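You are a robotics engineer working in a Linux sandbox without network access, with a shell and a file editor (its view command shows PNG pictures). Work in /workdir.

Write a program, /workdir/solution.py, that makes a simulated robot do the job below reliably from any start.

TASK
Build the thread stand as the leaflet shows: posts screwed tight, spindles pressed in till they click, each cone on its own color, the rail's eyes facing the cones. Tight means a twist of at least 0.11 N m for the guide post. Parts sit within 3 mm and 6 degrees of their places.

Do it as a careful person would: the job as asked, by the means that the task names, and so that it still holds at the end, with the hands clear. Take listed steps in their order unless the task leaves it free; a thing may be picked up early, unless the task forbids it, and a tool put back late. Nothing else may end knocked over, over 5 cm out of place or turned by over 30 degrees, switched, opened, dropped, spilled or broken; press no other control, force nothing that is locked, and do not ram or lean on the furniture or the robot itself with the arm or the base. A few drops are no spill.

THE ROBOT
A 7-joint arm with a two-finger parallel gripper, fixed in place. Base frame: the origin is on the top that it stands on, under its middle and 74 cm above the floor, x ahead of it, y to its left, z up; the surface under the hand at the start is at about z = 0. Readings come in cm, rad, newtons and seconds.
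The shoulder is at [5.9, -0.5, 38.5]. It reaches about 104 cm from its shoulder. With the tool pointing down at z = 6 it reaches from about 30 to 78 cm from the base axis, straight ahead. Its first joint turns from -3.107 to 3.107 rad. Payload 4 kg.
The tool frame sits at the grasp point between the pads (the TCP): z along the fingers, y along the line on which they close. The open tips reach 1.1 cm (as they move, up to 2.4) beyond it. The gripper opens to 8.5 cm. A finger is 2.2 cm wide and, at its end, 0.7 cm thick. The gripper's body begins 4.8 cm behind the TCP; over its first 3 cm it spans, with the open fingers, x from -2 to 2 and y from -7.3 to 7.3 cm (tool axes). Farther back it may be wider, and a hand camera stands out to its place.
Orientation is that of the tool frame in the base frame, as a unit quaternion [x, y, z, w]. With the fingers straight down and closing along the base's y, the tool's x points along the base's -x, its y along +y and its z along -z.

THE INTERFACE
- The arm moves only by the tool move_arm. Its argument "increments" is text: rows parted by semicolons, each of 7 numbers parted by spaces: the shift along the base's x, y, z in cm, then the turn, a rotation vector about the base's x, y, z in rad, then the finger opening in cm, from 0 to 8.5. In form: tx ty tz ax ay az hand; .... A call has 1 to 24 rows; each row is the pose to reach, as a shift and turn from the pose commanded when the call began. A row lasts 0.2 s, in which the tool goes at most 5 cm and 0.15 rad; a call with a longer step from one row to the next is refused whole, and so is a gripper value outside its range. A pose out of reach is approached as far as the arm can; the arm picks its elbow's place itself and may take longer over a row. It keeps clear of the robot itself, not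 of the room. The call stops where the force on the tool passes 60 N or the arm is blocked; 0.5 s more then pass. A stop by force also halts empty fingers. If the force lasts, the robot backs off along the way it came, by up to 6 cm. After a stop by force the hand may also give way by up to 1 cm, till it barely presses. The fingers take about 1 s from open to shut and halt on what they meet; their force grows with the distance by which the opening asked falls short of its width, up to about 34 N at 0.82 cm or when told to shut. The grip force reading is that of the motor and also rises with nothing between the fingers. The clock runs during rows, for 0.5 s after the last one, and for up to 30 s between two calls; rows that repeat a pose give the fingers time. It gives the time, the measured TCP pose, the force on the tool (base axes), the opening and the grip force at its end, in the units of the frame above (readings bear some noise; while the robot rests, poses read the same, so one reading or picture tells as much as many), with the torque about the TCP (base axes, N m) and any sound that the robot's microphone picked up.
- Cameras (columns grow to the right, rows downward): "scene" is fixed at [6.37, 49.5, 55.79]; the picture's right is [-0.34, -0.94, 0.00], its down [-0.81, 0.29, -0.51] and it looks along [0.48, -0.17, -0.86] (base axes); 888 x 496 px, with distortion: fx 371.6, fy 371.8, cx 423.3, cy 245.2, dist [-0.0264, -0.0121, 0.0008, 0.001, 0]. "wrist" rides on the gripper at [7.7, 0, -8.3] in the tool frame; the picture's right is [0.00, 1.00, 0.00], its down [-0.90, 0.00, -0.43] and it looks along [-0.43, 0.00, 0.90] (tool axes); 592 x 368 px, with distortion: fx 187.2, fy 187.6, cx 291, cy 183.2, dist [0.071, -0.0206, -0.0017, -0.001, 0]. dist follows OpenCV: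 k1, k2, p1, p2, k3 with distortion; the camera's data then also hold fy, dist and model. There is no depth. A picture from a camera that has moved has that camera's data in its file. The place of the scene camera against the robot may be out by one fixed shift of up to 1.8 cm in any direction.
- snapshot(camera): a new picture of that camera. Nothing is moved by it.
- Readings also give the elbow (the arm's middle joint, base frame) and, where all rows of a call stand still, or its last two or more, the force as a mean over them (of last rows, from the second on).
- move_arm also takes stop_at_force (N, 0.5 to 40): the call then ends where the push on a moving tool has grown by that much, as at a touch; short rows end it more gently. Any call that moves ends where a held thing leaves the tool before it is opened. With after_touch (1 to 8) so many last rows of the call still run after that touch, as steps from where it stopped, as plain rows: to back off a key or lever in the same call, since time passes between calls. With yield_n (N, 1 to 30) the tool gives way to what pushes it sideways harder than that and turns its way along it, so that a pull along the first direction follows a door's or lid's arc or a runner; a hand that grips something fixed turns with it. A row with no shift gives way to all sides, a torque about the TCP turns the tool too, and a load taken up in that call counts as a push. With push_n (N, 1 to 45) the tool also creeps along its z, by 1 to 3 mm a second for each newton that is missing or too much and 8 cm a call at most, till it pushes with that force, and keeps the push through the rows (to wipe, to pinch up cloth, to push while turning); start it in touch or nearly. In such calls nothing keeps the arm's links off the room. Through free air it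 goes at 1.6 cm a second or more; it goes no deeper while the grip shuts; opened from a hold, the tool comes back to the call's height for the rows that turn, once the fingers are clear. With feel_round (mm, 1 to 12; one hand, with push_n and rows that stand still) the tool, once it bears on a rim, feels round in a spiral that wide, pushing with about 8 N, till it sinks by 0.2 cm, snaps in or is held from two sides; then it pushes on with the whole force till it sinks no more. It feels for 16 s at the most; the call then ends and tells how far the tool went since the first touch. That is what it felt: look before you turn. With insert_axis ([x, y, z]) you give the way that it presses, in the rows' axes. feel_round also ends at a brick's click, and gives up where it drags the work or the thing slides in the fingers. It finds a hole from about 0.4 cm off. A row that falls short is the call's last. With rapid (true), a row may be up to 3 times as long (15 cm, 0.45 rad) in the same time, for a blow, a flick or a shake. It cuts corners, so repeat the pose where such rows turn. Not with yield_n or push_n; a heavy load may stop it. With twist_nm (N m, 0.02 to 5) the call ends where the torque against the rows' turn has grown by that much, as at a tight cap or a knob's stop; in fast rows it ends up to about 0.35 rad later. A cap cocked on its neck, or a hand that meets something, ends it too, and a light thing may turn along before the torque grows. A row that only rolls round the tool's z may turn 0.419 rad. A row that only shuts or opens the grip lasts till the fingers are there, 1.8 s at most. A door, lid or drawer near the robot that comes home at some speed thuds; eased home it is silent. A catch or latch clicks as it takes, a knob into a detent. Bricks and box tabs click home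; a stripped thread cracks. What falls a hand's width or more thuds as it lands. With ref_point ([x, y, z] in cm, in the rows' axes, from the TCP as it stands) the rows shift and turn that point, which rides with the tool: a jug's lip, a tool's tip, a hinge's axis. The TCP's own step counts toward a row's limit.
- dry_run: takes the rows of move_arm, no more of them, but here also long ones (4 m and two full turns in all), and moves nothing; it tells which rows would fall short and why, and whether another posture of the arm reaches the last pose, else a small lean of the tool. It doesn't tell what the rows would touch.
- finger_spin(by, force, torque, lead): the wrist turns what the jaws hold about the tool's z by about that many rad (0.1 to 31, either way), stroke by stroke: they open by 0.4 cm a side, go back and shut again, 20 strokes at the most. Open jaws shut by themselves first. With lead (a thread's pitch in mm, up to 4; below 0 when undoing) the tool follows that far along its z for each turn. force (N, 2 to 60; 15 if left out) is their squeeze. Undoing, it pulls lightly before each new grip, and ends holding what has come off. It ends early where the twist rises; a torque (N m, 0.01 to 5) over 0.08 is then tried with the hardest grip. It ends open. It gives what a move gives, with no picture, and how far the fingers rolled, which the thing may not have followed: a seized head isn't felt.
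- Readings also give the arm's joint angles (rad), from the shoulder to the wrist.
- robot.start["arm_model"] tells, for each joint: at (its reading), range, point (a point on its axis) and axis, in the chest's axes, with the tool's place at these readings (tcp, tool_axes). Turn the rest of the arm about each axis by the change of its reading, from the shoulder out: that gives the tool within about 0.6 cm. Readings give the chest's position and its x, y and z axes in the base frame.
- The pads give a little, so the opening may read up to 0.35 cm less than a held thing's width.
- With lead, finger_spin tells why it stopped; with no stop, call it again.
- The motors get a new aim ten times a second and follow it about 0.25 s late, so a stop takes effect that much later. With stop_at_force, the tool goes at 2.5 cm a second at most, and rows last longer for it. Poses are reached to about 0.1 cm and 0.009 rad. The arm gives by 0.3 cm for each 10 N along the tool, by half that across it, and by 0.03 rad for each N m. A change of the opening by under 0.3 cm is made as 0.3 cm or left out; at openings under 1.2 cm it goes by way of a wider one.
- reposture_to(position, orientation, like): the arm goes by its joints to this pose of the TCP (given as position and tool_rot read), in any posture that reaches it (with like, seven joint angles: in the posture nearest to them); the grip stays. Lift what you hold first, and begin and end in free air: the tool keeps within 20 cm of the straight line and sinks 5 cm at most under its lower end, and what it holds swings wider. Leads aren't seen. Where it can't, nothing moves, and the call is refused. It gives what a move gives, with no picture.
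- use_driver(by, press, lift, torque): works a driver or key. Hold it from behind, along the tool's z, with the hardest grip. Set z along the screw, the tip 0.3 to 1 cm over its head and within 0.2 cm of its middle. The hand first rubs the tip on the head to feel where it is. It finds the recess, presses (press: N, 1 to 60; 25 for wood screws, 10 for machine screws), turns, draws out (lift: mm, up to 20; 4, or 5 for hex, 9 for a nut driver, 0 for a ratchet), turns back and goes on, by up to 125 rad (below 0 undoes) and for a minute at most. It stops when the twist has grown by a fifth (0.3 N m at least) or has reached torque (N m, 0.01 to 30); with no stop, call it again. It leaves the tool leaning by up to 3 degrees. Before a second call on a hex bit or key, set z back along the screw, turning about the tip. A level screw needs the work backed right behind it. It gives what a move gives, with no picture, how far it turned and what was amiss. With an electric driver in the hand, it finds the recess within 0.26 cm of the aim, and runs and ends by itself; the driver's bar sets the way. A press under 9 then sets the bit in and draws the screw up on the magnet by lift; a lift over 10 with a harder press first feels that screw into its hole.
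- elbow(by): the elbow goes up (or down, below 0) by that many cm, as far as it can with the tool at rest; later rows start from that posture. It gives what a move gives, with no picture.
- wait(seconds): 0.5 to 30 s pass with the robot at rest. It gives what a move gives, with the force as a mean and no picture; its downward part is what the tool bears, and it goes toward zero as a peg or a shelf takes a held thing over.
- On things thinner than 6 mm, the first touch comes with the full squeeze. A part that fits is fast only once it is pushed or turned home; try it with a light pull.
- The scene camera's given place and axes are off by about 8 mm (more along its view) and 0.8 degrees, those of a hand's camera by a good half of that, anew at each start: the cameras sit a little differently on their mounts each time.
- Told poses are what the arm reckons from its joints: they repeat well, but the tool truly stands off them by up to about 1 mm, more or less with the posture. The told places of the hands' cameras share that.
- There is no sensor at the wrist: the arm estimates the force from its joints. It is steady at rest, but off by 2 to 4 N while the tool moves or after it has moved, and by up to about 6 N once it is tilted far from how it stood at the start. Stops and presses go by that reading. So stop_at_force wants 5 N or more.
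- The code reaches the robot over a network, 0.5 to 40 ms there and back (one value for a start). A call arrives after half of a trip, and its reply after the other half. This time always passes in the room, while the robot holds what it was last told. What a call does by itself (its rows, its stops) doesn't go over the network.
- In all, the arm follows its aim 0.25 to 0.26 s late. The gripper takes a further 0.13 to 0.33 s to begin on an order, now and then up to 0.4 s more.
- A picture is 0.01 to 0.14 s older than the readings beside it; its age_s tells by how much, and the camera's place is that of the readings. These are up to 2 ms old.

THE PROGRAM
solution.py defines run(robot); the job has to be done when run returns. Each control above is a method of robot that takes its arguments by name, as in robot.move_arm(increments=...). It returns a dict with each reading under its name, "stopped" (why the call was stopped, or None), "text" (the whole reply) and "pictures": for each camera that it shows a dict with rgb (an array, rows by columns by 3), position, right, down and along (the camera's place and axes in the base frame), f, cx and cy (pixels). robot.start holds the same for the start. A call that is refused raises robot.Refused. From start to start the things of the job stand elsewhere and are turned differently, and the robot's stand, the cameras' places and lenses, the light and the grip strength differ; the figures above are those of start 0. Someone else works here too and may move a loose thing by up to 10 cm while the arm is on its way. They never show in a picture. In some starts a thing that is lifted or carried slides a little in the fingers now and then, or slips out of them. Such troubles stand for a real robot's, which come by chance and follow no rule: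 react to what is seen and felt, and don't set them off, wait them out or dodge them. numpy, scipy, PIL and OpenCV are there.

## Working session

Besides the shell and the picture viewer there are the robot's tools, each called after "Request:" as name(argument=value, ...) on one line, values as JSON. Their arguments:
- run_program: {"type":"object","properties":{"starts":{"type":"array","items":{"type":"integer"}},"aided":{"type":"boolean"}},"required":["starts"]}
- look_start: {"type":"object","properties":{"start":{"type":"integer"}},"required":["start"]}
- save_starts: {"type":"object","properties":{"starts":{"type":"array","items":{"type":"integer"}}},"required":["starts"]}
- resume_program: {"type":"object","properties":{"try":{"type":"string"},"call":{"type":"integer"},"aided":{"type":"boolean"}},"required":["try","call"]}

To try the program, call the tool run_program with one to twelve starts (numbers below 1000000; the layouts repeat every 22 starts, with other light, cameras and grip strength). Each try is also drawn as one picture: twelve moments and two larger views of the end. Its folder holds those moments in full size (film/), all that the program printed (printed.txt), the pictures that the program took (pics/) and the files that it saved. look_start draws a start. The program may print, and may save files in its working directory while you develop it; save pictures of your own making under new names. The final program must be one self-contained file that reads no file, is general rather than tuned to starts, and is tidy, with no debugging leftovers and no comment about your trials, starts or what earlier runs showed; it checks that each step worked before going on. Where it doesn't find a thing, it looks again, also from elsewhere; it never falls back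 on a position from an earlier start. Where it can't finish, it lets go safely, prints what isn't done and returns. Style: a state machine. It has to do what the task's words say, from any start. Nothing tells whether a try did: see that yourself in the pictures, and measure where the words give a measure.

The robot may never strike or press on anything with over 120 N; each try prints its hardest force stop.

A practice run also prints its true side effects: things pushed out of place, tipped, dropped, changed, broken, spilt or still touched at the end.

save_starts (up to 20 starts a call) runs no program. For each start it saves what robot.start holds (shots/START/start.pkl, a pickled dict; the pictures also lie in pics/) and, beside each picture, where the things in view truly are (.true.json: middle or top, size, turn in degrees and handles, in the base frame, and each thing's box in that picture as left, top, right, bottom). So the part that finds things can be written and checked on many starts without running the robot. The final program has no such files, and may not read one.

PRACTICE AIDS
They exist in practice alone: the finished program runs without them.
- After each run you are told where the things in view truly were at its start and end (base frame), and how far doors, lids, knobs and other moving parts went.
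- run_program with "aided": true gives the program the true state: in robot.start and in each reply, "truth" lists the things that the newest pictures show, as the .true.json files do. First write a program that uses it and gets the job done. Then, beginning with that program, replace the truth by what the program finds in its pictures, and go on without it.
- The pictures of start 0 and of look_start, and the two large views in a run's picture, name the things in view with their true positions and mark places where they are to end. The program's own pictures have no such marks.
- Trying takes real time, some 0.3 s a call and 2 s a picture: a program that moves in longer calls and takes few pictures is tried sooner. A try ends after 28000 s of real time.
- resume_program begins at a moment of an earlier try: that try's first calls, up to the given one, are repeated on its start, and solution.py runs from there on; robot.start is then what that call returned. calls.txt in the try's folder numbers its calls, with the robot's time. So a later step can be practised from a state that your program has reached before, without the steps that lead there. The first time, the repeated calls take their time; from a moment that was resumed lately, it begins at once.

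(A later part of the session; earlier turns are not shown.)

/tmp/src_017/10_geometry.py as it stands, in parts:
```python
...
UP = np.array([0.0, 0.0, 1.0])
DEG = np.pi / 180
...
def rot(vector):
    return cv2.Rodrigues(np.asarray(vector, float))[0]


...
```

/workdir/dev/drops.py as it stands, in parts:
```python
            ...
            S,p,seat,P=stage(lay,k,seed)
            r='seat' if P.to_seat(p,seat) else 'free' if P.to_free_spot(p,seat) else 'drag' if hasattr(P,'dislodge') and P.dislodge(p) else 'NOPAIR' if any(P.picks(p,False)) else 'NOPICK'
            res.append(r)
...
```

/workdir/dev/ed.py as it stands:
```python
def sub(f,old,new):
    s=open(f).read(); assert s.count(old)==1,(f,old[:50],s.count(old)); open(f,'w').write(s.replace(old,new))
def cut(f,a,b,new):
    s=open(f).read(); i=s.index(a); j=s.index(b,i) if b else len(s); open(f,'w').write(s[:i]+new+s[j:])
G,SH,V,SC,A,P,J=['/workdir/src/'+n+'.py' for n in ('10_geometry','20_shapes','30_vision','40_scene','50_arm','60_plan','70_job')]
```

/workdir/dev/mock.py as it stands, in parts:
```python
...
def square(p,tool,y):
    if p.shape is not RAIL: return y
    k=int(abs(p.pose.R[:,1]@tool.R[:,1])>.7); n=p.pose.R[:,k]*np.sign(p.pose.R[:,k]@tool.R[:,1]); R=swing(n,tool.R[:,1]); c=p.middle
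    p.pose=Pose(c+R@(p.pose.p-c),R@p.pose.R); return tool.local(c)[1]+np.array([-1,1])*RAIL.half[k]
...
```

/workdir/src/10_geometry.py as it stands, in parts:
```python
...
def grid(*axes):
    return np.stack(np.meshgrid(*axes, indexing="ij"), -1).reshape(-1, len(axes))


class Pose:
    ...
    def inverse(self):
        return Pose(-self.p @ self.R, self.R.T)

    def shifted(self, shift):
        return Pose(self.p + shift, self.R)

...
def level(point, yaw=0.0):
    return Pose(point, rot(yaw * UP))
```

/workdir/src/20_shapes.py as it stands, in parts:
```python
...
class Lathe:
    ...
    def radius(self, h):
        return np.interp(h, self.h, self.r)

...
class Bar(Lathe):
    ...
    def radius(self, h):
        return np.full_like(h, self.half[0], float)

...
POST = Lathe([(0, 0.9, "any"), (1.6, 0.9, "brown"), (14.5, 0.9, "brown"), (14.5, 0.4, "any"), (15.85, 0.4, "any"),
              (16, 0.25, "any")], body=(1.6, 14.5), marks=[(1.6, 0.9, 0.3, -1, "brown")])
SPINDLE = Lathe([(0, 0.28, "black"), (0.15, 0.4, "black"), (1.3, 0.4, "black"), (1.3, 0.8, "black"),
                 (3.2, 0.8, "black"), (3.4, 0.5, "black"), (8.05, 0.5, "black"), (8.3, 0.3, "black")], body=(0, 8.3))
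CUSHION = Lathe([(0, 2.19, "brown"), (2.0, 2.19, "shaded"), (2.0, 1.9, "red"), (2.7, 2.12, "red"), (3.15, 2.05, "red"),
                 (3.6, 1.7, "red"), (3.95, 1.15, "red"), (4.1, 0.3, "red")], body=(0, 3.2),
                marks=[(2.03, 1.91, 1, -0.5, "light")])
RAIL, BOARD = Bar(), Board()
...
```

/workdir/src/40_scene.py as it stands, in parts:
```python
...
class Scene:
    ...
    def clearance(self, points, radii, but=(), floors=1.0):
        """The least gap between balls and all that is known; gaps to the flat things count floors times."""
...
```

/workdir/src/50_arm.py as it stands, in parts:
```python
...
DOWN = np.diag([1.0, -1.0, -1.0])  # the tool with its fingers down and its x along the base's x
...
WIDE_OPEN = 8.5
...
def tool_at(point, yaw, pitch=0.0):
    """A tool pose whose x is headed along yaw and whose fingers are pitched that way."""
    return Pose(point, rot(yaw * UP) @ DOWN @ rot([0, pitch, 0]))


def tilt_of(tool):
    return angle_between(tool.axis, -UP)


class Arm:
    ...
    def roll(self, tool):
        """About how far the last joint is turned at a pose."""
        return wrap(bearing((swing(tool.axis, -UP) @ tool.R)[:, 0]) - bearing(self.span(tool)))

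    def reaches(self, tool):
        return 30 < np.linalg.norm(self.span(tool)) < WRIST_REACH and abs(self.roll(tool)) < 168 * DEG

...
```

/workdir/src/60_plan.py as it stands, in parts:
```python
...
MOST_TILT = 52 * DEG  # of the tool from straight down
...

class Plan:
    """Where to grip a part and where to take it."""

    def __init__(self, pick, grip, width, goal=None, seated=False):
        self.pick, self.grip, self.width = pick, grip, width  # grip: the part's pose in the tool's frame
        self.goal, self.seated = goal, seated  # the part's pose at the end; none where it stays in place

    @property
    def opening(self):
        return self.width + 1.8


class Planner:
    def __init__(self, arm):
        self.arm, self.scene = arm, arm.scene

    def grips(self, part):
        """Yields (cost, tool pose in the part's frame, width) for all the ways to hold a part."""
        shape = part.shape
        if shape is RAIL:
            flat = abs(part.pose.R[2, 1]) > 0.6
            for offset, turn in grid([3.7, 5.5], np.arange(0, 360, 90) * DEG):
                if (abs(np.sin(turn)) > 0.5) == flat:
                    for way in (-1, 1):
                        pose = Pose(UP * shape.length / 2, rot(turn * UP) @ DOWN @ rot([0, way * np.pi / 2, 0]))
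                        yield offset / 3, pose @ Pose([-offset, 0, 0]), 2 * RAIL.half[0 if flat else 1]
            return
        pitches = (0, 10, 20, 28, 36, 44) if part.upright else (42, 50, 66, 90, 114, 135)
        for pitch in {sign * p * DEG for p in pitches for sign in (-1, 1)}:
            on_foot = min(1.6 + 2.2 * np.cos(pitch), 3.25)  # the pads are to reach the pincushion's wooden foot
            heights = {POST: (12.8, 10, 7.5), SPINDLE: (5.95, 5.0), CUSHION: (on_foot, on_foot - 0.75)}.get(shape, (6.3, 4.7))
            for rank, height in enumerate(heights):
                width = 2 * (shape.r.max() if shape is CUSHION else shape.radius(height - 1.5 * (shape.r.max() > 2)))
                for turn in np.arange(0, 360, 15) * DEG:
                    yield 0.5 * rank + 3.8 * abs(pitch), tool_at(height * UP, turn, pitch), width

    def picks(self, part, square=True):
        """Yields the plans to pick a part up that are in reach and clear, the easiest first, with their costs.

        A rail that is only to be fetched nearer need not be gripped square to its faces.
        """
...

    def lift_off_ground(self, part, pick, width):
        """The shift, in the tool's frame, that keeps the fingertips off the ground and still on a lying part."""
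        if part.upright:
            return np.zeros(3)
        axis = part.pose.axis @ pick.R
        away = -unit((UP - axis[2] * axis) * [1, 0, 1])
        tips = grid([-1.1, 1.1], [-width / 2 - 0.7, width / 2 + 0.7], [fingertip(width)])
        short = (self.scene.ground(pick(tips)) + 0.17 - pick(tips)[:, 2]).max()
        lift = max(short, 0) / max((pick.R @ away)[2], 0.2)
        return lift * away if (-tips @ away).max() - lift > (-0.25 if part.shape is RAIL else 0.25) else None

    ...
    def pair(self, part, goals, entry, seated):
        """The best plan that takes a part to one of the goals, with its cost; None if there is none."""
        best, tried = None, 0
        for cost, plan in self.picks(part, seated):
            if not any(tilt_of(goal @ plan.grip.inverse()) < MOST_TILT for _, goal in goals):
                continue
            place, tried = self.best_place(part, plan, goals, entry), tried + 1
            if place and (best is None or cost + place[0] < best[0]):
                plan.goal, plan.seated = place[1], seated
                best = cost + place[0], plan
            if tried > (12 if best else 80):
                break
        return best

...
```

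```bash
cd /workdir; python3 - <<'E'
exec(open('/workdir/dev/ed.py').read())
cut(P,'class Plan:','    def lift_off_ground','''class Plan:
    """Where to grip a part and where to take it."""

    def __init__(self, pick, grip, width, opening=None):
        self.pick, self.grip = pick, grip  # the tool's pose, and the part's in the tool's frame
        self.width, self.opening = width, opening  # of the fingers on the part, and on their way to it
        self.goal, self.seated = None, False  # the part's pose at the end (none if it stays), and whether it is its seat


class Planner:
    def __init__(self, arm):
        self.arm, self.scene = arm, arm.scene

    @staticmethod
    def grips(part, fetch):
        """Yields (cost, tool pose in the part's frame, width) for the ways to hold a part; more if it is only fetched."""
        shape = part.shape
        if shape is RAIL:
            flat = abs(part.pose.R[2, 1]) > 0.6
            for offset, turn in grid([3.7, 5.5] + fetch * [-4, 8, -8, 10.4, -10.4], np.arange(0, 360, 90) * DEG):
                if (abs(np.sin(turn)) > 0.5) == flat:
                    for way in (-1, 1):
                        pose = Pose(UP * shape.length / 2, rot(turn * UP) @ DOWN @ rot([0, way * np.pi / 2, 0]))
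                        yield abs(offset) / 3, pose @ Pose([-offset, 0, 0]), 2 * RAIL.half[0 if flat else 1]
            return
        pitches = (0, 10, 20, 28, 36, 44) if part.upright else (42, 50, 66, 90, 114, 135)
        for pitch in {sign * p * DEG for p in pitches for sign in (-1, 1)}:
            on_foot = min(1.6 + 2.2 * np.cos(pitch), 3.25)  # the pads are to reach the pincushion's wooden foot
            heights = {POST: [12.8, 10, 7.5] + fetch * [5, 2.5], SPINDLE: [5.95, 5.0] + fetch * [2.3, 7.4],
                       CUSHION: [on_foot, on_foot - 0.75]}.get(shape, [6.3, 4.7] + fetch * [3.0])
            for rank, height in enumerate(heights):
                width = 2 * (shape.r.max() if shape is CUSHION else shape.radius(height - 1.5 * (shape.r.max() > 2)))
                for turn in np.arange(0, 360, 15) * DEG:
                    yield 0.5 * rank + 3.8 * abs(pitch), tool_at(height * UP, turn, pitch), width

    def picks(self, part, fetch=False):
        """Yields the plans to pick a part up that are in reach and clear, the easiest first, with their costs.

        A lying part that is only to be fetched to a better place may be gripped askew: the pads set it square.
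        """
        arm, choices = self.arm, []
        slants = [(0, 0)]
        if fetch and not part.upright:
            slants = grid(range(-18, 19, 3), [0]) if part.shape is RAIL else grid([0], [-36, -18, 0, 18, 36])
        for cost, hold, width in self.grips(part, fetch):
            for lean, skew in np.array(slants) * DEG:
                pick = part.pose @ level([0, 0, 0], lean) @ hold
                pick.R = rot(skew * UP) @ pick.R
                needed = width / np.cos(skew) + 2.2 * np.tan(abs(skew))
                if needed < 7.4 and tilt_of(pick) < MOST_TILT and arm.reaches(pick) and arm.reaches(pick.shifted(2 * UP)):
                    strain = (arm.roll(pick) / 2.2) ** 4 + 2 * (not arm.reaches(pick.shifted(-5 * pick.axis)))
                    choices.append((cost + strain + 19 * abs(lean) + 8 * abs(skew) + 3 * abs(pick.R[2, 1])
                                    + 0.1 * abs(arm.roll(pick) - arm.roll(arm.tool)), len(choices), hold, pick, width, needed))
        for cost, _, hold, pick, width, needed in sorted(choices):
            lift = self.lift_off_ground(part, pick, width)
            if lift is None:
                continue
            pick = pick @ Pose(lift)
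            way_in = [pick.shifted(-back * pick.axis) for back in (0, 1.5, 3, 5, 7)]
            closed = arm.clearance([pick], width, but=[part], floors=10)[0]
            for room in (1.8, 0.9) if closed > 0.3 else ():
                opening = min(needed + room, WIDE_OPEN)
                gap = min(closed, arm.clearance(way_in, opening, but=[part], floors=10).min())
                if gap > 0.3:
                    yield cost + 2 * max(1.3 - gap, 0) + 3 * (room < 1), Plan(pick, (hold @ Pose(lift)).inverse(), width, opening)
                    break

''')
sub(P,'self.picks(part, seated)','self.picks(part, fetch=not seated)')
sub('/workdir/dev/drops.py','P.picks(p,False)','P.picks(p,True)')
E
export OMP_NUM_THREADS=1; python3 dev/drops.py 1,3,4 4 > /tmp/d0.txt & python3 dev/drops.py 6,7,8,9 4 > /tmp/d1.txt; wait; cat /tmp/d0.txt /tmp/d1.txt
```

```text
1 guide post {'seat': 44, 'free': 4} 0.6 s each
   3 0 2 NOPICK [ 8.8 -5.5 -1.8] yaw 180  r 48
3 spindle {'NOPICK': 1, 'seat': 18, 'free': 29} 2.1 s each
   4 2 0 NOPICK [-8.   2.4  0.8] yaw 158  r 63
4 spindle {'NOPICK': 1, 'seat': 14, 'free': 33} 2.3 s each
6 yellow cone {'free': 14, 'seat': 34} 1.3 s each
   7 17 3 NOPICK [8.8 3.1 2.3] yaw -171  r 55
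7 blue cone {'free': 16, 'NOPICK': 1, 'seat': 31} 1.6 s each
   8 0 3 NOPICK [6.  6.  2.2] yaw 37 up r 58
8 pincushion {'free': 10, 'NOPICK': 1, 'seat': 37} 0.8 s each
   9 23 0 NOPAIR [4.7 3.2 0.7] yaw 78  r 54
   9 26 0 NOPICK [7.5 4.4 0.7] yaw 3  r 54
   9 33 0 NOPICK [-0.3 -0.6  0.7] yaw -10  r 60
   9 23 1 NOPICK [-0.6 11.1 -1.9] yaw 179  r 47
   9 17 3 NOPICK [-1.  10.9 -2. ] yaw 3  r 51
9 rail {'NOPAIR': 1, 'free': 23, 'NOPICK': 4, 'seat': 20} 0.3 s each
```

```bash
cd /workdir; ls; wc -l src/* dev/*; cat build.sh
```

```text
__pycache__
build.sh
dev
mont.py
pics
runs
shots
show.sh
solution.py
src
start0
up.py
v
   102 src/10_geometry.py
   236 src/20_shapes.py
   304 src/30_vision.py
   244 src/40_scene.py
   224 src/50_arm.py
   222 src/60_plan.py
   438 src/70_job.py
    29 dev/ba0.py
    11 dev/cal.pkl
     0 dev/cal5.pkl
     2 dev/d0.py
    20 dev/drops.py
     5 dev/ed.py
    17 dev/g1.py
    92 dev/lib.py
    44 dev/m0.py
    17 dev/mkworld.py
   167 dev/mock.py
    82 dev/patch.py
    15 dev/top.py
    21 dev/world0.pkl
    21 dev/world1.pkl
    20 dev/world12.pkl
    20 dev/world15.pkl
    23 dev/world17.pkl
    22 dev/world18.pkl
    25 dev/world2.pkl
    28 dev/world23.pkl
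    26 dev/world26.pkl
    26 dev/world31.pkl
    22 dev/world33.pkl
    20 dev/world8.pkl
    42 dev/x0.py
  2587 total
#!/bin/bash
cd /workdir; cat src/*.py > solution.py
if [ "$1" != final ]; then cat dev/patch.py >> solution.py; fi
python3 -m py_compile solution.py && wc -l solution.py
```

```bash
cd /workdir; cat src/10_geometry* src/20_shapes*
```

```text
"""Builds the thread stand: posts, spindles, cones, pincushion, rail.

Lengths are in cm, angles in rad, forces in N, all in the robot's base frame.
"""
import re
from itertools import islice

import cv2
import numpy as np
from scipy.ndimage import gaussian_filter1d, minimum_filter1d
from scipy.optimize import least_squares
from scipy.spatial.transform import Rotation

# ---------------------------------------------------------------- geometry

UP = np.array([0.0, 0.0, 1.0])
DEG = np.pi / 180


def unit(v):
    return v / (np.linalg.norm(v, axis=-1, keepdims=True) + 1e-12)


def wrap(angle):
    return (angle + np.pi) % (2 * np.pi) - np.pi


def rot(vector):
    return cv2.Rodrigues(np.asarray(vector, float))[0]


def rotvec(matrix):
    return Rotation.from_matrix(matrix).as_rotvec()


def heading(angle):
    return np.array([np.cos(angle), np.sin(angle), 0.0])


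def bearing(vector):
    return np.arctan2(vector[1], vector[0])


def angle_between(a, b):
    return np.arccos(np.clip(unit(a) @ unit(b), -1, 1))


def swing(a, b):
    """The shortest rotation that takes direction a to direction b."""
    return rot(unit(np.cross(a, b) + [1e-9, 0, 0]) * angle_between(a, b))


def at_height(point, z):
    return np.array([point[0], point[1], z])


def circle(x, y, z, radius, count):
    """Points on a level circle, and its tangents there."""
    t = np.linspace(0, 2 * np.pi, count, endpoint=False)
    return (np.c_[x + radius * np.cos(t), y + radius * np.sin(t), z + 0 * t],
            np.c_[-np.sin(t), np.cos(t), 0 * t])


def grid(*axes):
    return np.stack(np.meshgrid(*axes, indexing="ij"), -1).reshape(-1, len(axes))


class Pose:
    def __init__(self, p, R=np.eye(3)):
        self.p, self.R = np.array(p, float), np.array(R, float)

    def __call__(self, points):
        return np.asarray(points, float) @ self.R.T + self.p

    def __matmul__(self, other):
        return Pose(self(other.p), self.R @ other.R)

    def local(self, points):
        return (np.asarray(points, float) - self.p) @ self.R

    def inverse(self):
        return Pose(-self.p @ self.R, self.R.T)

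    def shifted(self, shift):
        return Pose(self.p + shift, self.R)

    def nudged(self, step):
        """Shifted by step[:3] and turned by step[3:], both in its own axes."""
        return Pose(self(step[:3]), self.R @ rot(step[3:6]))

    @property
    def axis(self):
        return self.R[:, 2]

    @property
    def yaw(self):
        return bearing(self.R[:, 0])


def level(point, yaw=0.0):
    return Pose(point, rot(yaw * UP))


# ---------------------------------------------------------------- the things

MAT_TOP, HOLDER_TOP, BASE_TOP = 1.3, 2.7, 3.9
MAT_HALF = np.array([44.0, 19.0])  # its y points to the robot's side
LEAFLET_TOP, LEAFLET_LEAN = 27.0, 66 * DEG
# The base's frame: origin in the yellow ring, x toward the brass ring, y toward the studs.
BOARD_MIDDLE, BOARD_HALF = np.array([3.3, 2.5]), np.array([16.5, 6.5])
RINGS = {"pink": (-8.21, 0.0), "yellow": (0.0, 0.0), "blue": (8.21, 0.0)}
RING_RADII = (2.1, 3.5)
STUDS = ((-10.21, 7.02), (10.21, 7.02))
STUD_HEIGHT, THREAD = 1.2, 0.4  # the thread takes a post down the last of the way
BRASS_RING, BRASS_RADIUS, BRASS_HEIGHT = (16.15, 0.5), 2.75, 0.8


class Block:
    """A convex solid, given by its faces' normals and offsets in a frame."""

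    def __init__(self, pose, normals, offsets):
        self.pose, self.normals, self.offsets = pose, np.array(normals, float), np.array(offsets, float)

    @classmethod
    def between(cls, pose, low, high):
        return cls(pose, np.vstack([np.eye(3), -np.eye(3)]), np.r_[high, -np.array(low)])

    def distance(self, points):
        return (self.pose.local(points) @ self.normals.T - self.offsets).max(-1)


class Bank:
    """Everything beyond the clear table on the robot's side of the mat: it rises as the leaflet leans."""

    def __init__(self, mat, stations, clear):
        self.mat, self.stations, self.clear = mat, stations, clear

    def distance(self, points):
        q = self.mat.local(points)
        front = MAT_HALF[1] + np.interp(q[..., 0], self.stations, self.clear)
        return np.maximum((front - q[..., 1]) * np.sin(LEAFLET_LEAN) + points[..., 2] * np.cos(LEAFLET_LEAN),
                          points[..., 2] - LEAFLET_TOP)


class Lathe:
    """A round part along its z.

    The profile lists (height, radius, material above), where "any" is any colour but the part's own and a "shaded"
    stretch is seldom seen; body is the span of heights in the part's own colours; marks are circles that show on it:
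    (height, radius, way out as radial and axial, material within).
    """

    def __init__(self, profile, body, marks=()):
        self.h, self.r = np.array([row[:2] for row in profile], float).T
        self.h += 1e-4 * np.arange(len(profile))
        self.materials = [row[2] for row in profile]
        self.length = self.h[-1]
        self.body, self.marks = body, marks
        self.colours = sorted(set(self.materials) - {"any", "shaded"})
        h, r, rows = np.r_[0, self.h, self.length], np.r_[0, self.r, 0], []
        for i, material in enumerate([self.materials[0], *self.materials]):
            rise, flare = h[i + 1] - h[i], r[i + 1] - r[i]
            width = np.hypot(rise, flare)
            turns = np.array([-50, 0, 50] if rise > 2 * abs(flare) else [-135, -45, 45, 135]) * DEG
            steps = min(int(np.ceil(width / 0.9)), 10)
            for t, turn in grid((np.arange(steps) + 0.5) / steps, turns):
                radius = r[i] + t * flare
                rows.append(((h[i] + t * rise, radius, turn, rise / width, -flare / width,
                              radius * width / steps * (turns[1] - turns[0])), material))
        self.patches, self.patch_materials = map(np.array, zip(*rows))

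    def radius(self, h):
        return np.interp(h, self.h, self.r)

    def distance(self, points):
        rho, h = np.hypot(points[..., 0], points[..., 1])[..., None], points[..., 2:]
        nearest = np.clip(h, self.h[:-1], self.h[1:])
        return np.hypot(np.maximum(rho - self.radius(nearest), 0), h - nearest).min(-1)

    def pieces(self):
        """Point sets whose hulls make up the part."""
        rims = [circle(0, 0, h, r, 14)[0] for h, r in zip(self.h, self.r)]
        return [np.vstack(pair) for pair in zip(rims, rims[1:])]

    def balls(self):
        """Rows of x, y, z, radius that fill the part."""
        if self.r.max() < 1:
            h = np.linspace(self.r[0], self.length - self.r[-1], 12)
            return np.c_[0 * h, 0 * h, h, self.radius(h)]
        rims = [circle(0, 0, h, self.radius(h) - 0.5, 10)[0] for h in np.linspace(0.5, self.length - 0.6, 4)]
        return np.c_[np.vstack(rims), np.full(40, 0.5)]

    def hides(self, points, directions):
        steps = np.geomspace(0.12, self.length, 22)[:, None, None]
        q = points + steps * directions
        within = (q[..., 2] > 0) & (q[..., 2] < self.length)
        return (within & (np.hypot(q[..., 0], q[..., 1]) < self.radius(q[..., 2]) - 0.015)).any(0)

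    def edges(self, eye):
        """Edge points seen from the eye: (points, tangents, ways out, material within)."""
        rows = []
        rho, phi = np.hypot(*eye[:2]), bearing(eye)
        for i, material in enumerate(self.materials[:-1]):
            rise, flare = self.h[i + 1] - self.h[i], self.r[i + 1] - self.r[i]
            cosine = (self.r[i] + flare / rise * (eye[2] - self.h[i])) / (rho + 1e-9)
            if rise > 0.5 and abs(cosine) < 1:
                for side in (-1, 1):
                    out = heading(phi + side * np.arccos(cosine))
                    for t in np.linspace(0.1, 0.9, int(3 + 1.5 * rise)):
                        rows.append((out * (self.r[i] + t * flare) + UP * (self.h[i] + t * rise),
                                     out * flare + UP * rise, out, material))
        for i, (h, r) in enumerate(zip(self.h, self.r)):
            lean = UP * np.sign(h - self.length / 2) * 0.7
            material = self.materials[min(i, len(self.h) - 2)]
            rows += [(p, t, np.cross(t, UP) + lean, material) for p, t in zip(*circle(0, 0, h, r, 28))]
        outline = len(rows)
        for h, r, radial, axial, material in self.marks:
            rows += [(p, t, radial * np.cross(t, UP) + axial * UP, material) for p, t in zip(*circle(0, 0, h, r, 20))
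                     if (h, material) != (self.h[-1].round(1), "vivid") or (eye - p) @ np.cross(t, UP) < 1]
        points, tangents, outs, materials = map(np.array, zip(*rows))
        to_eye = unit(eye - points)
        keep = ~self.hides(points, to_eye)
        keep[:outline] &= ~self.hides(points, -to_eye)[:outline]
        return points[keep], tangents[keep], outs[keep], materials[keep]


class Bar(Lathe):
    """The rail: z along it, x toward its eyes, y along its two holes. Its colour is judged on the rod within it."""

    half, holes, eyes = np.array([1.2, 0.65]), (1.4, 21.8), (3.39, 11.6, 19.81)

    def __init__(self):
        super().__init__([(0, 0.6, "teal"), (23.2, 0.6, "teal")], body=(0, 23.2))
        self.block = Block.between(Pose([0, 0, 0]), [*-self.half, 0], [*self.half, self.length])
        self.hole_centres = np.outer(self.holes, UP)

    def radius(self, h):
        return np.full_like(h, self.half[0], float)

    def distance(self, points):
        eyes = [np.linalg.norm(points - [2.3, 0, h], axis=-1) - 1.0 for h in self.eyes]
        return np.min([self.block.distance(points), *eyes], 0)

    def pieces(self):
        return [grid(self.half[0] * np.array([-1, 1]), self.half[1] * np.array([-1, 1]), [h, h + self.length / 4])
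                for h in np.arange(4) * self.length / 4]

    def balls(self):
        centres = np.vstack([grid([-0.55, 0.55], [0], np.linspace(0.65, self.length - 0.65, 16)),
                             grid([2.5], [0], self.eyes)])
        return np.c_[centres, np.full(len(centres), 0.65)]

    def edges(self, eye):
        axes, half = np.eye(3), np.r_[self.half, self.length / 2]
        middle, rows = UP * half[2], []
        for a, b, along in ((0, 1, 2), (0, 2, 1), (1, 2, 0)):
            for sa, sb in grid([-1, 1], [-1, 1]):
                corner = middle + sa * half[a] * axes[a] + sb * half[b] * axes[b]
                if (sa * (eye - corner)[a] > 0) != (sb * (eye - corner)[b] > 0):
                    rows += [(corner + t * half[along] * axes[along], axes[along], sa * axes[a] + sb * axes[b], "teal")
                             for t in np.linspace(-0.85, 0.85, 30 if along == 2 else 6)]
        face = np.sign(eye[1]) * half[1]
        for h in self.holes:
            for p, t in zip(*circle(0, 0, 0, 0.45, 12)):
                rows.append(([p[0], face, h + p[1]], [t[0], 0, t[1]], [-p[0], 0, -p[1]], "any"))
        for h, radius in grid(self.eyes, [0.48, 0.72]):
            if np.linalg.norm(eye - [2.6, 0, h]) < 16:
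                for p, t in zip(*circle(0, 0, 0, radius, 14)):
                    out = np.sign(radius - 0.6) * np.array([p[0], 0, p[1]])
                    rows.append(([2.6 + p[0], 0, h + p[1]], [t[0], 0, t[1]], out, "warm"))
        return tuple(map(np.array, zip(*rows)))


class Board:
    """The base's markings, as edges to measure it by."""

    def edges(self, eye):
        rows = []
        for colour, (x, y) in RINGS.items():
            for radius, side in zip(RING_RADII, (-1, 1)):
                rows += [(p, t, side * np.cross(t, UP), colour) for p, t in zip(*circle(x, y, 0, radius, 36))]
        for a in (0, 1):
            for side in (-1, 1):
                out, along = side * np.eye(3)[a], np.eye(3)[1 - a]
                edge = np.r_[BOARD_MIDDLE, 0] + out * BOARD_HALF[a]
                if (eye - edge) @ out < -0.5:
                    rows += [(edge + t * BOARD_HALF[1 - a] * along, along, out, "wood")
                             for t in np.linspace(-0.9, 0.9, int(2 * BOARD_HALF[1 - a]))]
        return tuple(map(np.array, zip(*rows)))


def cone_shape(colour):
    return Lathe([(0, 2.68, "any"), (0.3, 2.68, "shaded"), (0.3, 2.38, "shaded"), (0.76, 2.58, colour), (7.96, 2.05, colour),
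                  (8.39, 1.8, colour), (8.69, 0.95, "any"), (9.4, 0.95, "any")], body=(0.76, 8.0),
                 marks=[(9.4, 0.64, -1, 0, "light"), (9.4, 0.95, -1, 0, "vivid"), (8.71, 0.95, -1, 1, "vivid"),
                        (0, 1.05, -1, 0, "light"), (0.76, 2.58, 0.3, -1, "vivid")])


POST = Lathe([(0, 0.9, "any"), (1.6, 0.9, "brown"), (14.5, 0.9, "brown"), (14.5, 0.4, "any"), (15.85, 0.4, "any"),
              (16, 0.25, "any")], body=(1.6, 14.5), marks=[(1.6, 0.9, 0.3, -1, "brown")])
SPINDLE = Lathe([(0, 0.28, "black"), (0.15, 0.4, "black"), (1.3, 0.4, "black"), (1.3, 0.8, "black"),
                 (3.2, 0.8, "black"), (3.4, 0.5, "black"), (8.05, 0.5, "black"), (8.3, 0.3, "black")], body=(0, 8.3))
CUSHION = Lathe([(0, 2.19, "brown"), (2.0, 2.19, "shaded"), (2.0, 1.9, "red"), (2.7, 2.12, "red"), (3.15, 2.05, "red"),
                 (3.6, 1.7, "red"), (3.95, 1.15, "red"), (4.1, 0.3, "red")], body=(0, 3.2),
                marks=[(2.03, 1.91, 1, -0.5, "light")])
RAIL, BOARD = Bar(), Board()


def fingertip(opening):
    """How far the fingertips reach beyond the TCP."""
    return 2.4 - 0.093 * max(opening / 2 - 0.5, 0) ** 2


def hand_pieces(opening):
    """Point sets, in the tool's frame, whose hulls cover the hand in the wrist camera's picture."""
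    y, z = opening / 2, fingertip(opening)
    pieces = [grid([-2, 2.1], [-2, 2], [-7, -4.9])]
    for side in ([1, 1, 1], [1, -1, 1]):
        pad = grid([-1.1, 1.1], [y, y + 0.75], [z - 3.8, z])
        back = np.vstack([grid([-0.8, 0.8], [y + 0.7], [z - 0.5]), grid([-0.8, 0.8], [y + 0.5, y + 1.5], [z - 3.8])])
        joint = np.vstack([grid([-2, 2], [y, y + 1.3], [z - 3.9]), grid([-2, 2], [y - 0.2, y + 3.2], [z - 5.2])])
        pieces += [side * pad, side * back, side * np.vstack([joint, grid([-2, 2], [1.0, 6.5], [-8.0])])]
    return pieces


def hand_balls(opening):
    """Rows of x, y, z, radius that fill the hand and the wrist, in the tool's frame."""
    y, z = opening / 2, fingertip(opening)
    half = [(x, y + 0.38, z - back, 0.42) for x in (-0.7, 0, 0.7) for back in (0.4, 1.2, 2.2)]
    half += [(x, y + 0.8, z - 3.2, 0.8) for x in (-0.5, 0.5)]
    half += [(x, y + out, z - 5.0, 1.1) for x in (-1, 1) for out in (0.8, 2.2)]
    half += [(x, (y + 2.2 + 5.6) / 2 + 0.3, (z - 5.0 - 7.5) / 2, 1.3) for x in (-0.8, 0.8)]
    half += [(x, 5.4 + 0.15 * y, -7.8, 1.4) for x in (-0.7, 0.7)]
    body = [(0, 0, -10.5, 4.3), (0, 0, -14, 4.5), (0, 0, -18, 5), (0, 0, -22, 5), (0, 0, -26.5, 5.2), (0, 0, -31, 6),
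            (5, 0, -10.5, 2.3), (8.2, -1.2, -9.8, 2.1), (8.2, 1.2, -9.8, 2.1),
            (5.5, -2.5, -18, 3), (5.5, 2.5, -18, 3)]
    return np.vstack([half, np.array(half) * [1, -1, 1, 1], body])
```

```bash
cd /workdir; cat src/30_vision*
```

```text
# ---------------------------------------------------------------- pictures

# Mean and spread of log(red/green), log(blue/green) and log(brightness), all relative to the mat.
MATERIALS = {
    "mat": ((0.0, 0.0, -0.03), (0.055, 0.065, 0.24)),
    "wood": ((0.16, -0.28, 0.15), (0.08, 0.09, 0.24)),
    "carpet": ((0.14, -0.10, 0.0), (0.05, 0.06, 0.25)),
    "white": ((0.04, -0.11, 0.42), (0.06, 0.07, 0.16)),
    "pink": ((0.74, 0.32, -0.15), (0.20, 0.13, 0.45)),
    "yellow": ((0.13, -0.82, 0.0), (0.10, 0.22, 0.40)),
    "blue": ((-0.33, 0.33, -0.35), (0.11, 0.12, 0.45)),
    "teal": ((-0.46, -0.03, -0.05), (0.13, 0.08, 0.45)),
    "black": ((0.04, -0.08, -1.0), (0.07, 0.09, 0.32)),
    "brown": ((0.25, -0.27, -0.68), (0.08, 0.09, 0.28)),
    "red": ((0.42, -0.17, -0.05), (0.11, 0.10, 0.30)),
}
CAMOUFLAGED, HIDDEN = 1, 2  # in a cover: pixels that show a part's colour anyway; pixels with something in the way


def look_up(image, pixels):
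    """The image's values at pixel positions of any array shape."""
    rows, columns = pixels[..., 1].round().astype(int), pixels[..., 0].round().astype(int)
    return image[rows.clip(0, image.shape[0] - 1), columns.clip(0, image.shape[1] - 1)]


class View:
    """One picture with its camera. The mount is the camera's true place relative to the told one."""

    def __init__(self, picture, mount, tool=None, opening=None):
        rgb = picture["rgb"].astype(np.float32)
        self.light, self.size = (rgb / 255) ** 2.2, np.array(rgb.shape[1::-1])
        u, _, vt = np.linalg.svd(np.column_stack([picture["right"], picture["down"], picture["along"]]))
        self.told = Pose(picture["position"], u @ vt)
        self.focal = np.array([picture["f"], picture.get("fy", picture["f"])])
        self.centre = np.array([picture["cx"], picture["cy"]])
        self.distortion = np.array(picture.get("dist", np.zeros(5)))[:4]
        self.tool, self.opening = tool, opening
        logs = np.log(cv2.GaussianBlur(rgb, (0, 0), 0.6) + 10)
        self.colour = np.dstack([logs[..., 0] - logs[..., 1], logs[..., 2] - logs[..., 1], logs.mean(-1)])
        self.shares = {}
        self.remount(mount)

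    def remount(self, mount):
        self.pose = self.told.nudged(mount)
        self.hand = HIDDEN * self.paint([self.tool(piece) for piece in hand_pieces(self.opening)] if self.tool else [], 2)

    def project(self, points, pose=None):
        """Pixel positions of points, and whether they lie in the picture."""
        q = (pose or self.pose).local(points).astype(points.dtype)
        x, y = np.moveaxis(q[..., :2] / np.maximum(q[..., 2:], 0.05), -1, 0)
        k1, k2, p1, p2 = self.distortion
        r = np.minimum(x * x + y * y, 3.3)
        gain = 1 + k1 * r + k2 * r * r
        pixels = self.centre + self.focal * np.stack([x * gain + 2 * p1 * x * y + p2 * (r + 2 * x * x),
                                                      y * gain + 2 * p2 * x * y + p1 * (r + 2 * y * y)], -1)
        return pixels, (r < 3.3) & ((pixels > 3) & (pixels < self.size - 4)).all(-1)

    def paint(self, pieces, margin):
        """A mask of the hulls of these point sets."""
        mask = np.zeros(self.size[::-1], np.uint8)
        for piece in pieces:
            ahead = piece[self.pose.local(piece)[:, 2] > 0.3]
            if len(ahead) > 2:
                pixels = self.project(ahead)[0].clip(-3000, 3000)
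                cv2.fillConvexPoly(mask, cv2.convexHull(pixels.round().astype(np.int32)), 1)
        return cv2.dilate(mask, np.ones((2 * margin + 1,) * 2, np.uint8))

    def cover(self, parts, camouflage=()):
        """A mask of what the hand and these parts hide, and of some camouflaged patches."""
        hidden = HIDDEN * self.paint([part.pose(piece) for part in parts for piece in part.shape.pieces()], 1)
        return np.max([self.hand, hidden, CAMOUFLAGED * self.paint(camouflage, 2)], 0)

    def sample(self, image, points, cover=None):
        """The image's values at points, and whether these are in plain sight."""
        pixels, inside = self.project(points)
        return look_up(image, pixels), inside & (look_up(self.hand if cover is None else cover, pixels) == 0)

    def classify(self, mat_colour):
        """Works out each pixel's share of every material."""
        colour = self.colour - np.float32(mat_colour)
        odds = np.array([np.exp(-0.5 * (((colour - np.float32(mean)) / np.float32(spread)) ** 2).sum(-1).clip(0, 60))
                         for mean, spread in MATERIALS.values()])
        self.shares = dict(zip(MATERIALS, odds / (odds.sum(0) + 1e-7)))
        self.shares["red"] = cv2.morphologyEx(self.shares["red"], cv2.MORPH_CLOSE, np.ones((7, 7)))
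        self.shares.update(vivid=self.share(RINGS), light=1.5 * colour[..., 2], warm=2 * (colour[..., 0] - colour[..., 1]))

    def share(self, materials):
        return np.minimum(sum(self.shares[m] for m in materials), 1)

    def find_edges(self, shape, pose, cover, reach, floor=-np.inf):
        """Looks for a shape's edges within reach (pixels) of where the pose puts them.

        Gives the edge points in the shape's frame, the pixels found, their normals, and how many were in sight.
        """
        points, tangents, outs, materials = shape.edges(pose.local(self.pose.p))
        pixels, keep = self.project(pose(points))
        along = unit(self.project(pose(points + 0.01 * unit(tangents)))[0] - pixels)
        normals = along[:, ::-1] * [1, -1]
        normals *= np.sign(((self.project(pose(points + 0.01 * outs))[0] - pixels) * normals).sum(-1))[:, None]
        steps = np.arange(-reach - 2, reach + 2.01, 0.25)
        lines = pixels[:, None] + steps[:, None] * normals[:, None]
        free = look_up(cover, lines) < np.where(np.isin(materials, [*RINGS, "brown"]), CAMOUFLAGED, HIDDEN)[:, None]
        keep &= free[:, np.abs(steps) <= 2].all(-1) & (pose(points)[:, 2] > floor)
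        if not keep.any():
            return points[keep], pixels[keep], normals[keep], 0
        points, pixels, normals, materials, lines, free = (a[keep] for a in (points, pixels, normals, materials, lines, free))
        profiles = cv2.remap(self.light, lines.astype(np.float32), None, cv2.INTER_LINEAR, borderMode=cv2.BORDER_REPLICATE)
        slope = np.linalg.norm(gaussian_filter1d(profiles, 3, axis=1, order=1, mode="nearest"), axis=-1)
        slope *= 460 / (profiles.mean((1, 2))[:, None] + 0.01) ** 0.55
        weight = np.ones_like(slope)
        for material in set(materials) & set(self.shares):
            rows = materials == material
            share = look_up(self.shares[material], lines[rows])
            weight[rows] = (-14 * gaussian_filter1d(share, 5, axis=1, order=1, mode="nearest")).clip(0.03, 1)
        weight *= (np.abs(steps) <= reach) * np.exp(-0.5 * (steps / reach) ** 2) * free
        peak = np.zeros_like(slope, bool)
        peak[:, 1:-1] = (slope[:, 1:-1] >= slope[:, :-2]) & (slope[:, 1:-1] > slope[:, 2:])
        merit = slope * weight * peak
        rows, best = np.arange(len(points)), merit.argmax(1).clip(1, len(steps) - 2)
        before, top, after = (slope[rows, best + k] for k in (-1, 0, 1))
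        offset = steps[best] + 0.125 * ((before - after) / (before - 2 * top + after - 1e-9)).clip(-1, 1)
        found = (top > 4) & (merit[rows, best] > 1.2)
        return points[found], (pixels + offset[:, None] * normals)[found], normals[found], len(points)


class Freedom:
    """The ways a pose may be off: spreads of shift and turn along the axes of a frame, about its origin."""

    def __init__(self, frame, spreads):
        self.frame, self.spreads = frame, np.array(spreads, float)

    def apply(self, pose, amounts):
        return self.frame.nudged(amounts * self.spreads) @ self.frame.inverse() @ pose


def fit_edges(shape, pose, freedom, views, covers, reaches=(5, 3, 2), floor=-np.inf):
    """The pose that lays a shape's edges on the pictures', and the share of edges in sight that it meets."""
    amounts, met = np.zeros(6), 0.0
    for reach in reaches:
        found = [view.find_edges(shape, freedom.apply(pose, amounts), cover, reach, floor)
                 for view, cover in zip(views, covers)]

        def misses(trial):
            moved = freedom.apply(pose, trial)
            return np.concatenate([((view.project(moved(points))[0] - pixels) * normals).sum(-1)
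                                   for view, (points, pixels, normals, _) in zip(views, found)])

        counts = [len(f[0]) for f in found]
        if sum(counts) < 8:
            return pose, 0.0
        trust = np.repeat([100 / max(n, 25) for n in counts], counts)
        for _ in range(5):
            miss = misses(amounts)
            slopes = np.column_stack([(misses(amounts + 0.01 * e) - miss) / 0.01 for e in np.eye(6)])
            weights = trust / (1 + (miss / (0.25 * reach)) ** 2)
            amounts = amounts - np.linalg.solve(slopes.T @ (weights[:, None] * slopes) + np.eye(6),
                                                slopes.T @ (weights * miss) + amounts)
        met = (np.abs(misses(amounts)) < 0.8).sum() / sum(f[3] for f in found)
    return freedom.apply(pose, amounts), met


def likeness(shape, origins, axes, views, covers, floor=-np.inf):
    """For many poses of a part: how well each patch shows its material, less what shows of it where it should not.

    Also gives how much of the part is in sight, summed over the views.
    """
    origins, axes = np.float32(origins)[:, None], np.float32(axes)[:, None]
    h, r, turn, out, rise, area = np.float32(shape.patches.T)
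    low, high = shape.body
    stations = np.float32(np.r_[np.linspace(low + 0.3, high - 0.3, 6), low, high])
    widths = np.float32(shape.radius(np.clip(stations, low + 0.01, high - 0.01)))[:, None]
    hit, weight, stray, margin = np.zeros((4, len(origins)))
    for view, cover in zip(views, covers):
        eye, own = np.float32(view.pose.p), view.share(shape.colours)
        across = unit(np.cross(axes, eye - origins))
        radial = np.cos(turn)[:, None] * np.cross(across, axes) + np.sin(turn)[:, None] * across
        points = origins + h[:, None] * axes + r[:, None] * radial
        facing = ((out[:, None] * radial + rise[:, None] * axes) * unit(eye - points)).sum(-1)
        facing = area * (facing - 0.15).clip(0) * (points[..., 2] > floor)
        facing /= facing.sum(-1, keepdims=True) + 1e-6
        for material in set(shape.patch_materials) - {"shaded"}:
            which = shape.patch_materials == material
            pixels, inside = view.project(points[:, which])
            values = look_up(own if material == "any" else view.shares[material], pixels)
            seen = inside * facing[:, which] * np.float32([1, 0.35, 0])[look_up(cover, pixels)]
            if material == "any":
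                stray, margin = stray + (values * seen).sum(-1), margin + seen.sum(-1)
            else:
                hit, weight = hit + (values * seen).sum(-1), weight + seen.sum(-1)
        middles = origins + stations[:, None] * axes
        gaps = 0.2 + 0.01 * np.linalg.norm(eye - middles, axis=-1, keepdims=True)
        to_eye = unit(eye - middles)
        beyond = np.cross(across, to_eye) * (widths * np.abs((to_eye * axes).sum(-1, keepdims=True)) + gaps)
        ends = (middles + beyond * np.float32([[0]] * 6 + [[1], [-1]]))[:, 6:]
        sides = [(middles + side * (widths + gaps) * across)[:, :6] for side in (-1, 1)]
        pixels, inside = view.project(np.hstack([*sides, ends]))
        state = look_up(cover, pixels)
        seen = inside * (state < HIDDEN) * np.r_[[0.05] * 12, 0.2, 0.2] * (middles[:, [*range(6), *range(8)], 2] > floor)
        stray, margin = stray + (look_up(own, pixels) * seen * (state == 0)).sum(-1), margin + seen.sum(-1)
    return hit / (weight + 0.1) - stray / (margin + 0.05), weight


def improve_likeness(shape, pose, freedom, views, covers, floor=-np.inf):
    """The pose of best likeness nearby, by drawing poses ever closer round the best ones."""
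    draws = np.random.default_rng(0)
    mean, spread = np.zeros(6), np.ones(6)
    origin, axis = freedom.frame.local(pose.p), pose.axis @ freedom.frame.R
    for _ in range(6):
        amounts = np.vstack([mean, mean + spread * draws.standard_normal((250, 6))])
        steps = amounts * freedom.spreads
        turns = Rotation.from_rotvec(steps[:, 3:])
        merit = likeness(shape, freedom.frame(turns.apply(origin) + steps[:, :3]), turns.apply(axis) @ freedom.frame.R.T,
                         views, covers, floor)[0] - 0.01 * (amounts ** 2).sum(-1)
        best = amounts[np.argsort(-merit)[:20]]
        mean, spread = best.mean(0), best.std(0) + 0.03
    return freedom.apply(pose, mean)


def floor_plan(views, images, frame, half, step):
    """What the views agree on over a level rectangle (rows along its x), NaN where none sees it."""
    xs, ys = (np.arange(-h, h + 1e-6, step) for h in half)
    points = frame(grid(xs, ys, [0])).reshape(len(xs), len(ys), 3)
    layers = []
    for view, image in zip(views, images):
        values, seen = view.sample(image, points)
        layers.append(np.where(seen[..., None], values.reshape(*seen.shape, -1), np.nan))
    return np.ma.median(np.ma.masked_invalid(layers), axis=0).filled(np.nan).astype(np.float32)


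def match_pattern(plan, frame, pattern, corner, step, yaws):
    """The pose at which a pattern, whose first cell lies at corner, best matches a square floor plan."""
    pivot, best = (len(plan) - 1) / 2, (frame, 0.0)
    for yaw in yaws:
        turned = cv2.warpAffine(plan, cv2.getRotationMatrix2D((pivot, pivot), -yaw / DEG, 1), plan.shape[1::-1],
                                borderMode=cv2.BORDER_REPLICATE)
        _, alike, _, (column, row) = cv2.minMaxLoc(cv2.matchTemplate(turned, pattern, cv2.TM_CCOEFF_NORMED))
        if alike > best[1]:
            offset = (np.array([row, column]) - pivot) * step - corner
            best = frame @ level([0, 0, 0], yaw) @ Pose([*offset, 0]), alike
    return best


def search_base(views, middle, radius):
    """The base's likeliest pose within a radius, by its pattern of colours, and how alike it is."""
    step, frame = 0.5, level(at_height(middle, BASE_TOP))
    plan = floor_plan(views, [view.colour[..., :2] for view in views], frame, [radius + 18] * 2, step)
    if np.isnan(plan).all():
        return frame, 0.0
    plan = np.where(np.isnan(plan), np.nanmedian(plan, (0, 1)), plan)
    xs, ys = (np.arange(m - h - 1, m + h + 1.01, step) for m, h in zip(BOARD_MIDDLE, BOARD_HALF))
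    cells = grid(xs, ys)
    pattern = np.zeros((len(cells), 2), np.float32)
    pattern[(np.abs(cells - BOARD_MIDDLE) < BOARD_HALF).all(-1)] = MATERIALS["wood"][0][:2]
    for colour, centre in RINGS.items():
        rho = np.linalg.norm(cells - centre, axis=-1)
        pattern[(rho > RING_RADII[0]) & (rho < RING_RADII[1])] = MATERIALS[colour][0][:2]
    pattern = cv2.GaussianBlur(pattern.reshape(len(xs), len(ys), 2), (0, 0), 0.8)
    return match_pattern(plan, frame, pattern, cells[0], step, np.arange(0, 360, 4) * DEG)


def search_mat(views, middle):
    """The mat's pose, with its y toward the robot, and how alike it is."""
    step, frame = 0.5, level(at_height(middle, MAT_TOP))
    plan = floor_plan(views, [view.share(["mat"]) for view in views], frame, [62, 62], step)
    xs, ys = (np.arange(-h - 3, h + 3.01, step) for h in MAT_HALF)
    cells = grid(xs, ys)
    pattern = (np.abs(cells) < MAT_HALF).all(-1).reshape(len(xs), len(ys)).astype(np.float32)
    plan = np.nan_to_num(plan[..., 0], nan=0.3)
    rough = match_pattern(plan, frame, pattern, cells[0], step, np.arange(0, 180, 4) * DEG)[0]
    mat, alike = match_pattern(plan, frame, pattern, cells[0], step, rough.yaw + np.arange(-3, 3.1, 0.5) * DEG)
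    return level(mat.p, mat.yaw + (np.pi if mat.local([0, 0, 0])[1] < 0 else 0)), alike


def search_bank(views, mat):
    """How far the table is seen to be clear on the robot's side of the mat."""
    depth, length = 16, MAT_HALF[0] + 12
    frame = mat @ Pose([0, MAT_HALF[1] + 1 + depth / 2, -MAT_TOP])
    plan = floor_plan(views, [view.share(["wood", "red"]) for view in views], frame, [length, depth / 2], 1.0)
    blocked = ~(cv2.blur(np.nan_to_num(plan[..., 0]), (1, 3)) > 0.4)
    blocked[:, -1] = True
    return Bank(mat, np.arange(-length, length + 0.5), minimum_filter1d(blocked.argmax(1), 9))


def calibrate(views, base):
    """The wrist camera's mount and the base's pose that agree best in all views, and the usual miss in pixels."""
    spreads = np.array([0.5, 0.5, 0.5, 0.01, 0.01, 0.01, 2, 2, 0.03, 0.1])
    x = np.zeros(10)

    def base_at(y):
        return base.nudged(np.r_[y[6:9] * spreads[6:9], 0, 0, y[9] * spreads[9]])

    for reach in (12, 8, 5, 3, 2, 2):
        found = [view.find_edges(BOARD, base_at(x), view.hand, reach) for view in views]

        def misses(y):
            return np.concatenate([((view.project(base_at(y)(points), view.told.nudged(y[:6] * spreads[:6]))[0] - pixels)
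                                    * normals).sum(-1) for view, (points, pixels, normals, _) in zip(views, found)] + [0.3 * y])

        x = least_squares(misses, x, loss="cauchy", f_scale=0.2 * reach, max_nfev=12).x
        for view in views:
            view.remount(x[:6] * spreads[:6])
    return x[:6] * spreads[:6], base_at(x), np.median(np.abs(misses(x)))
```

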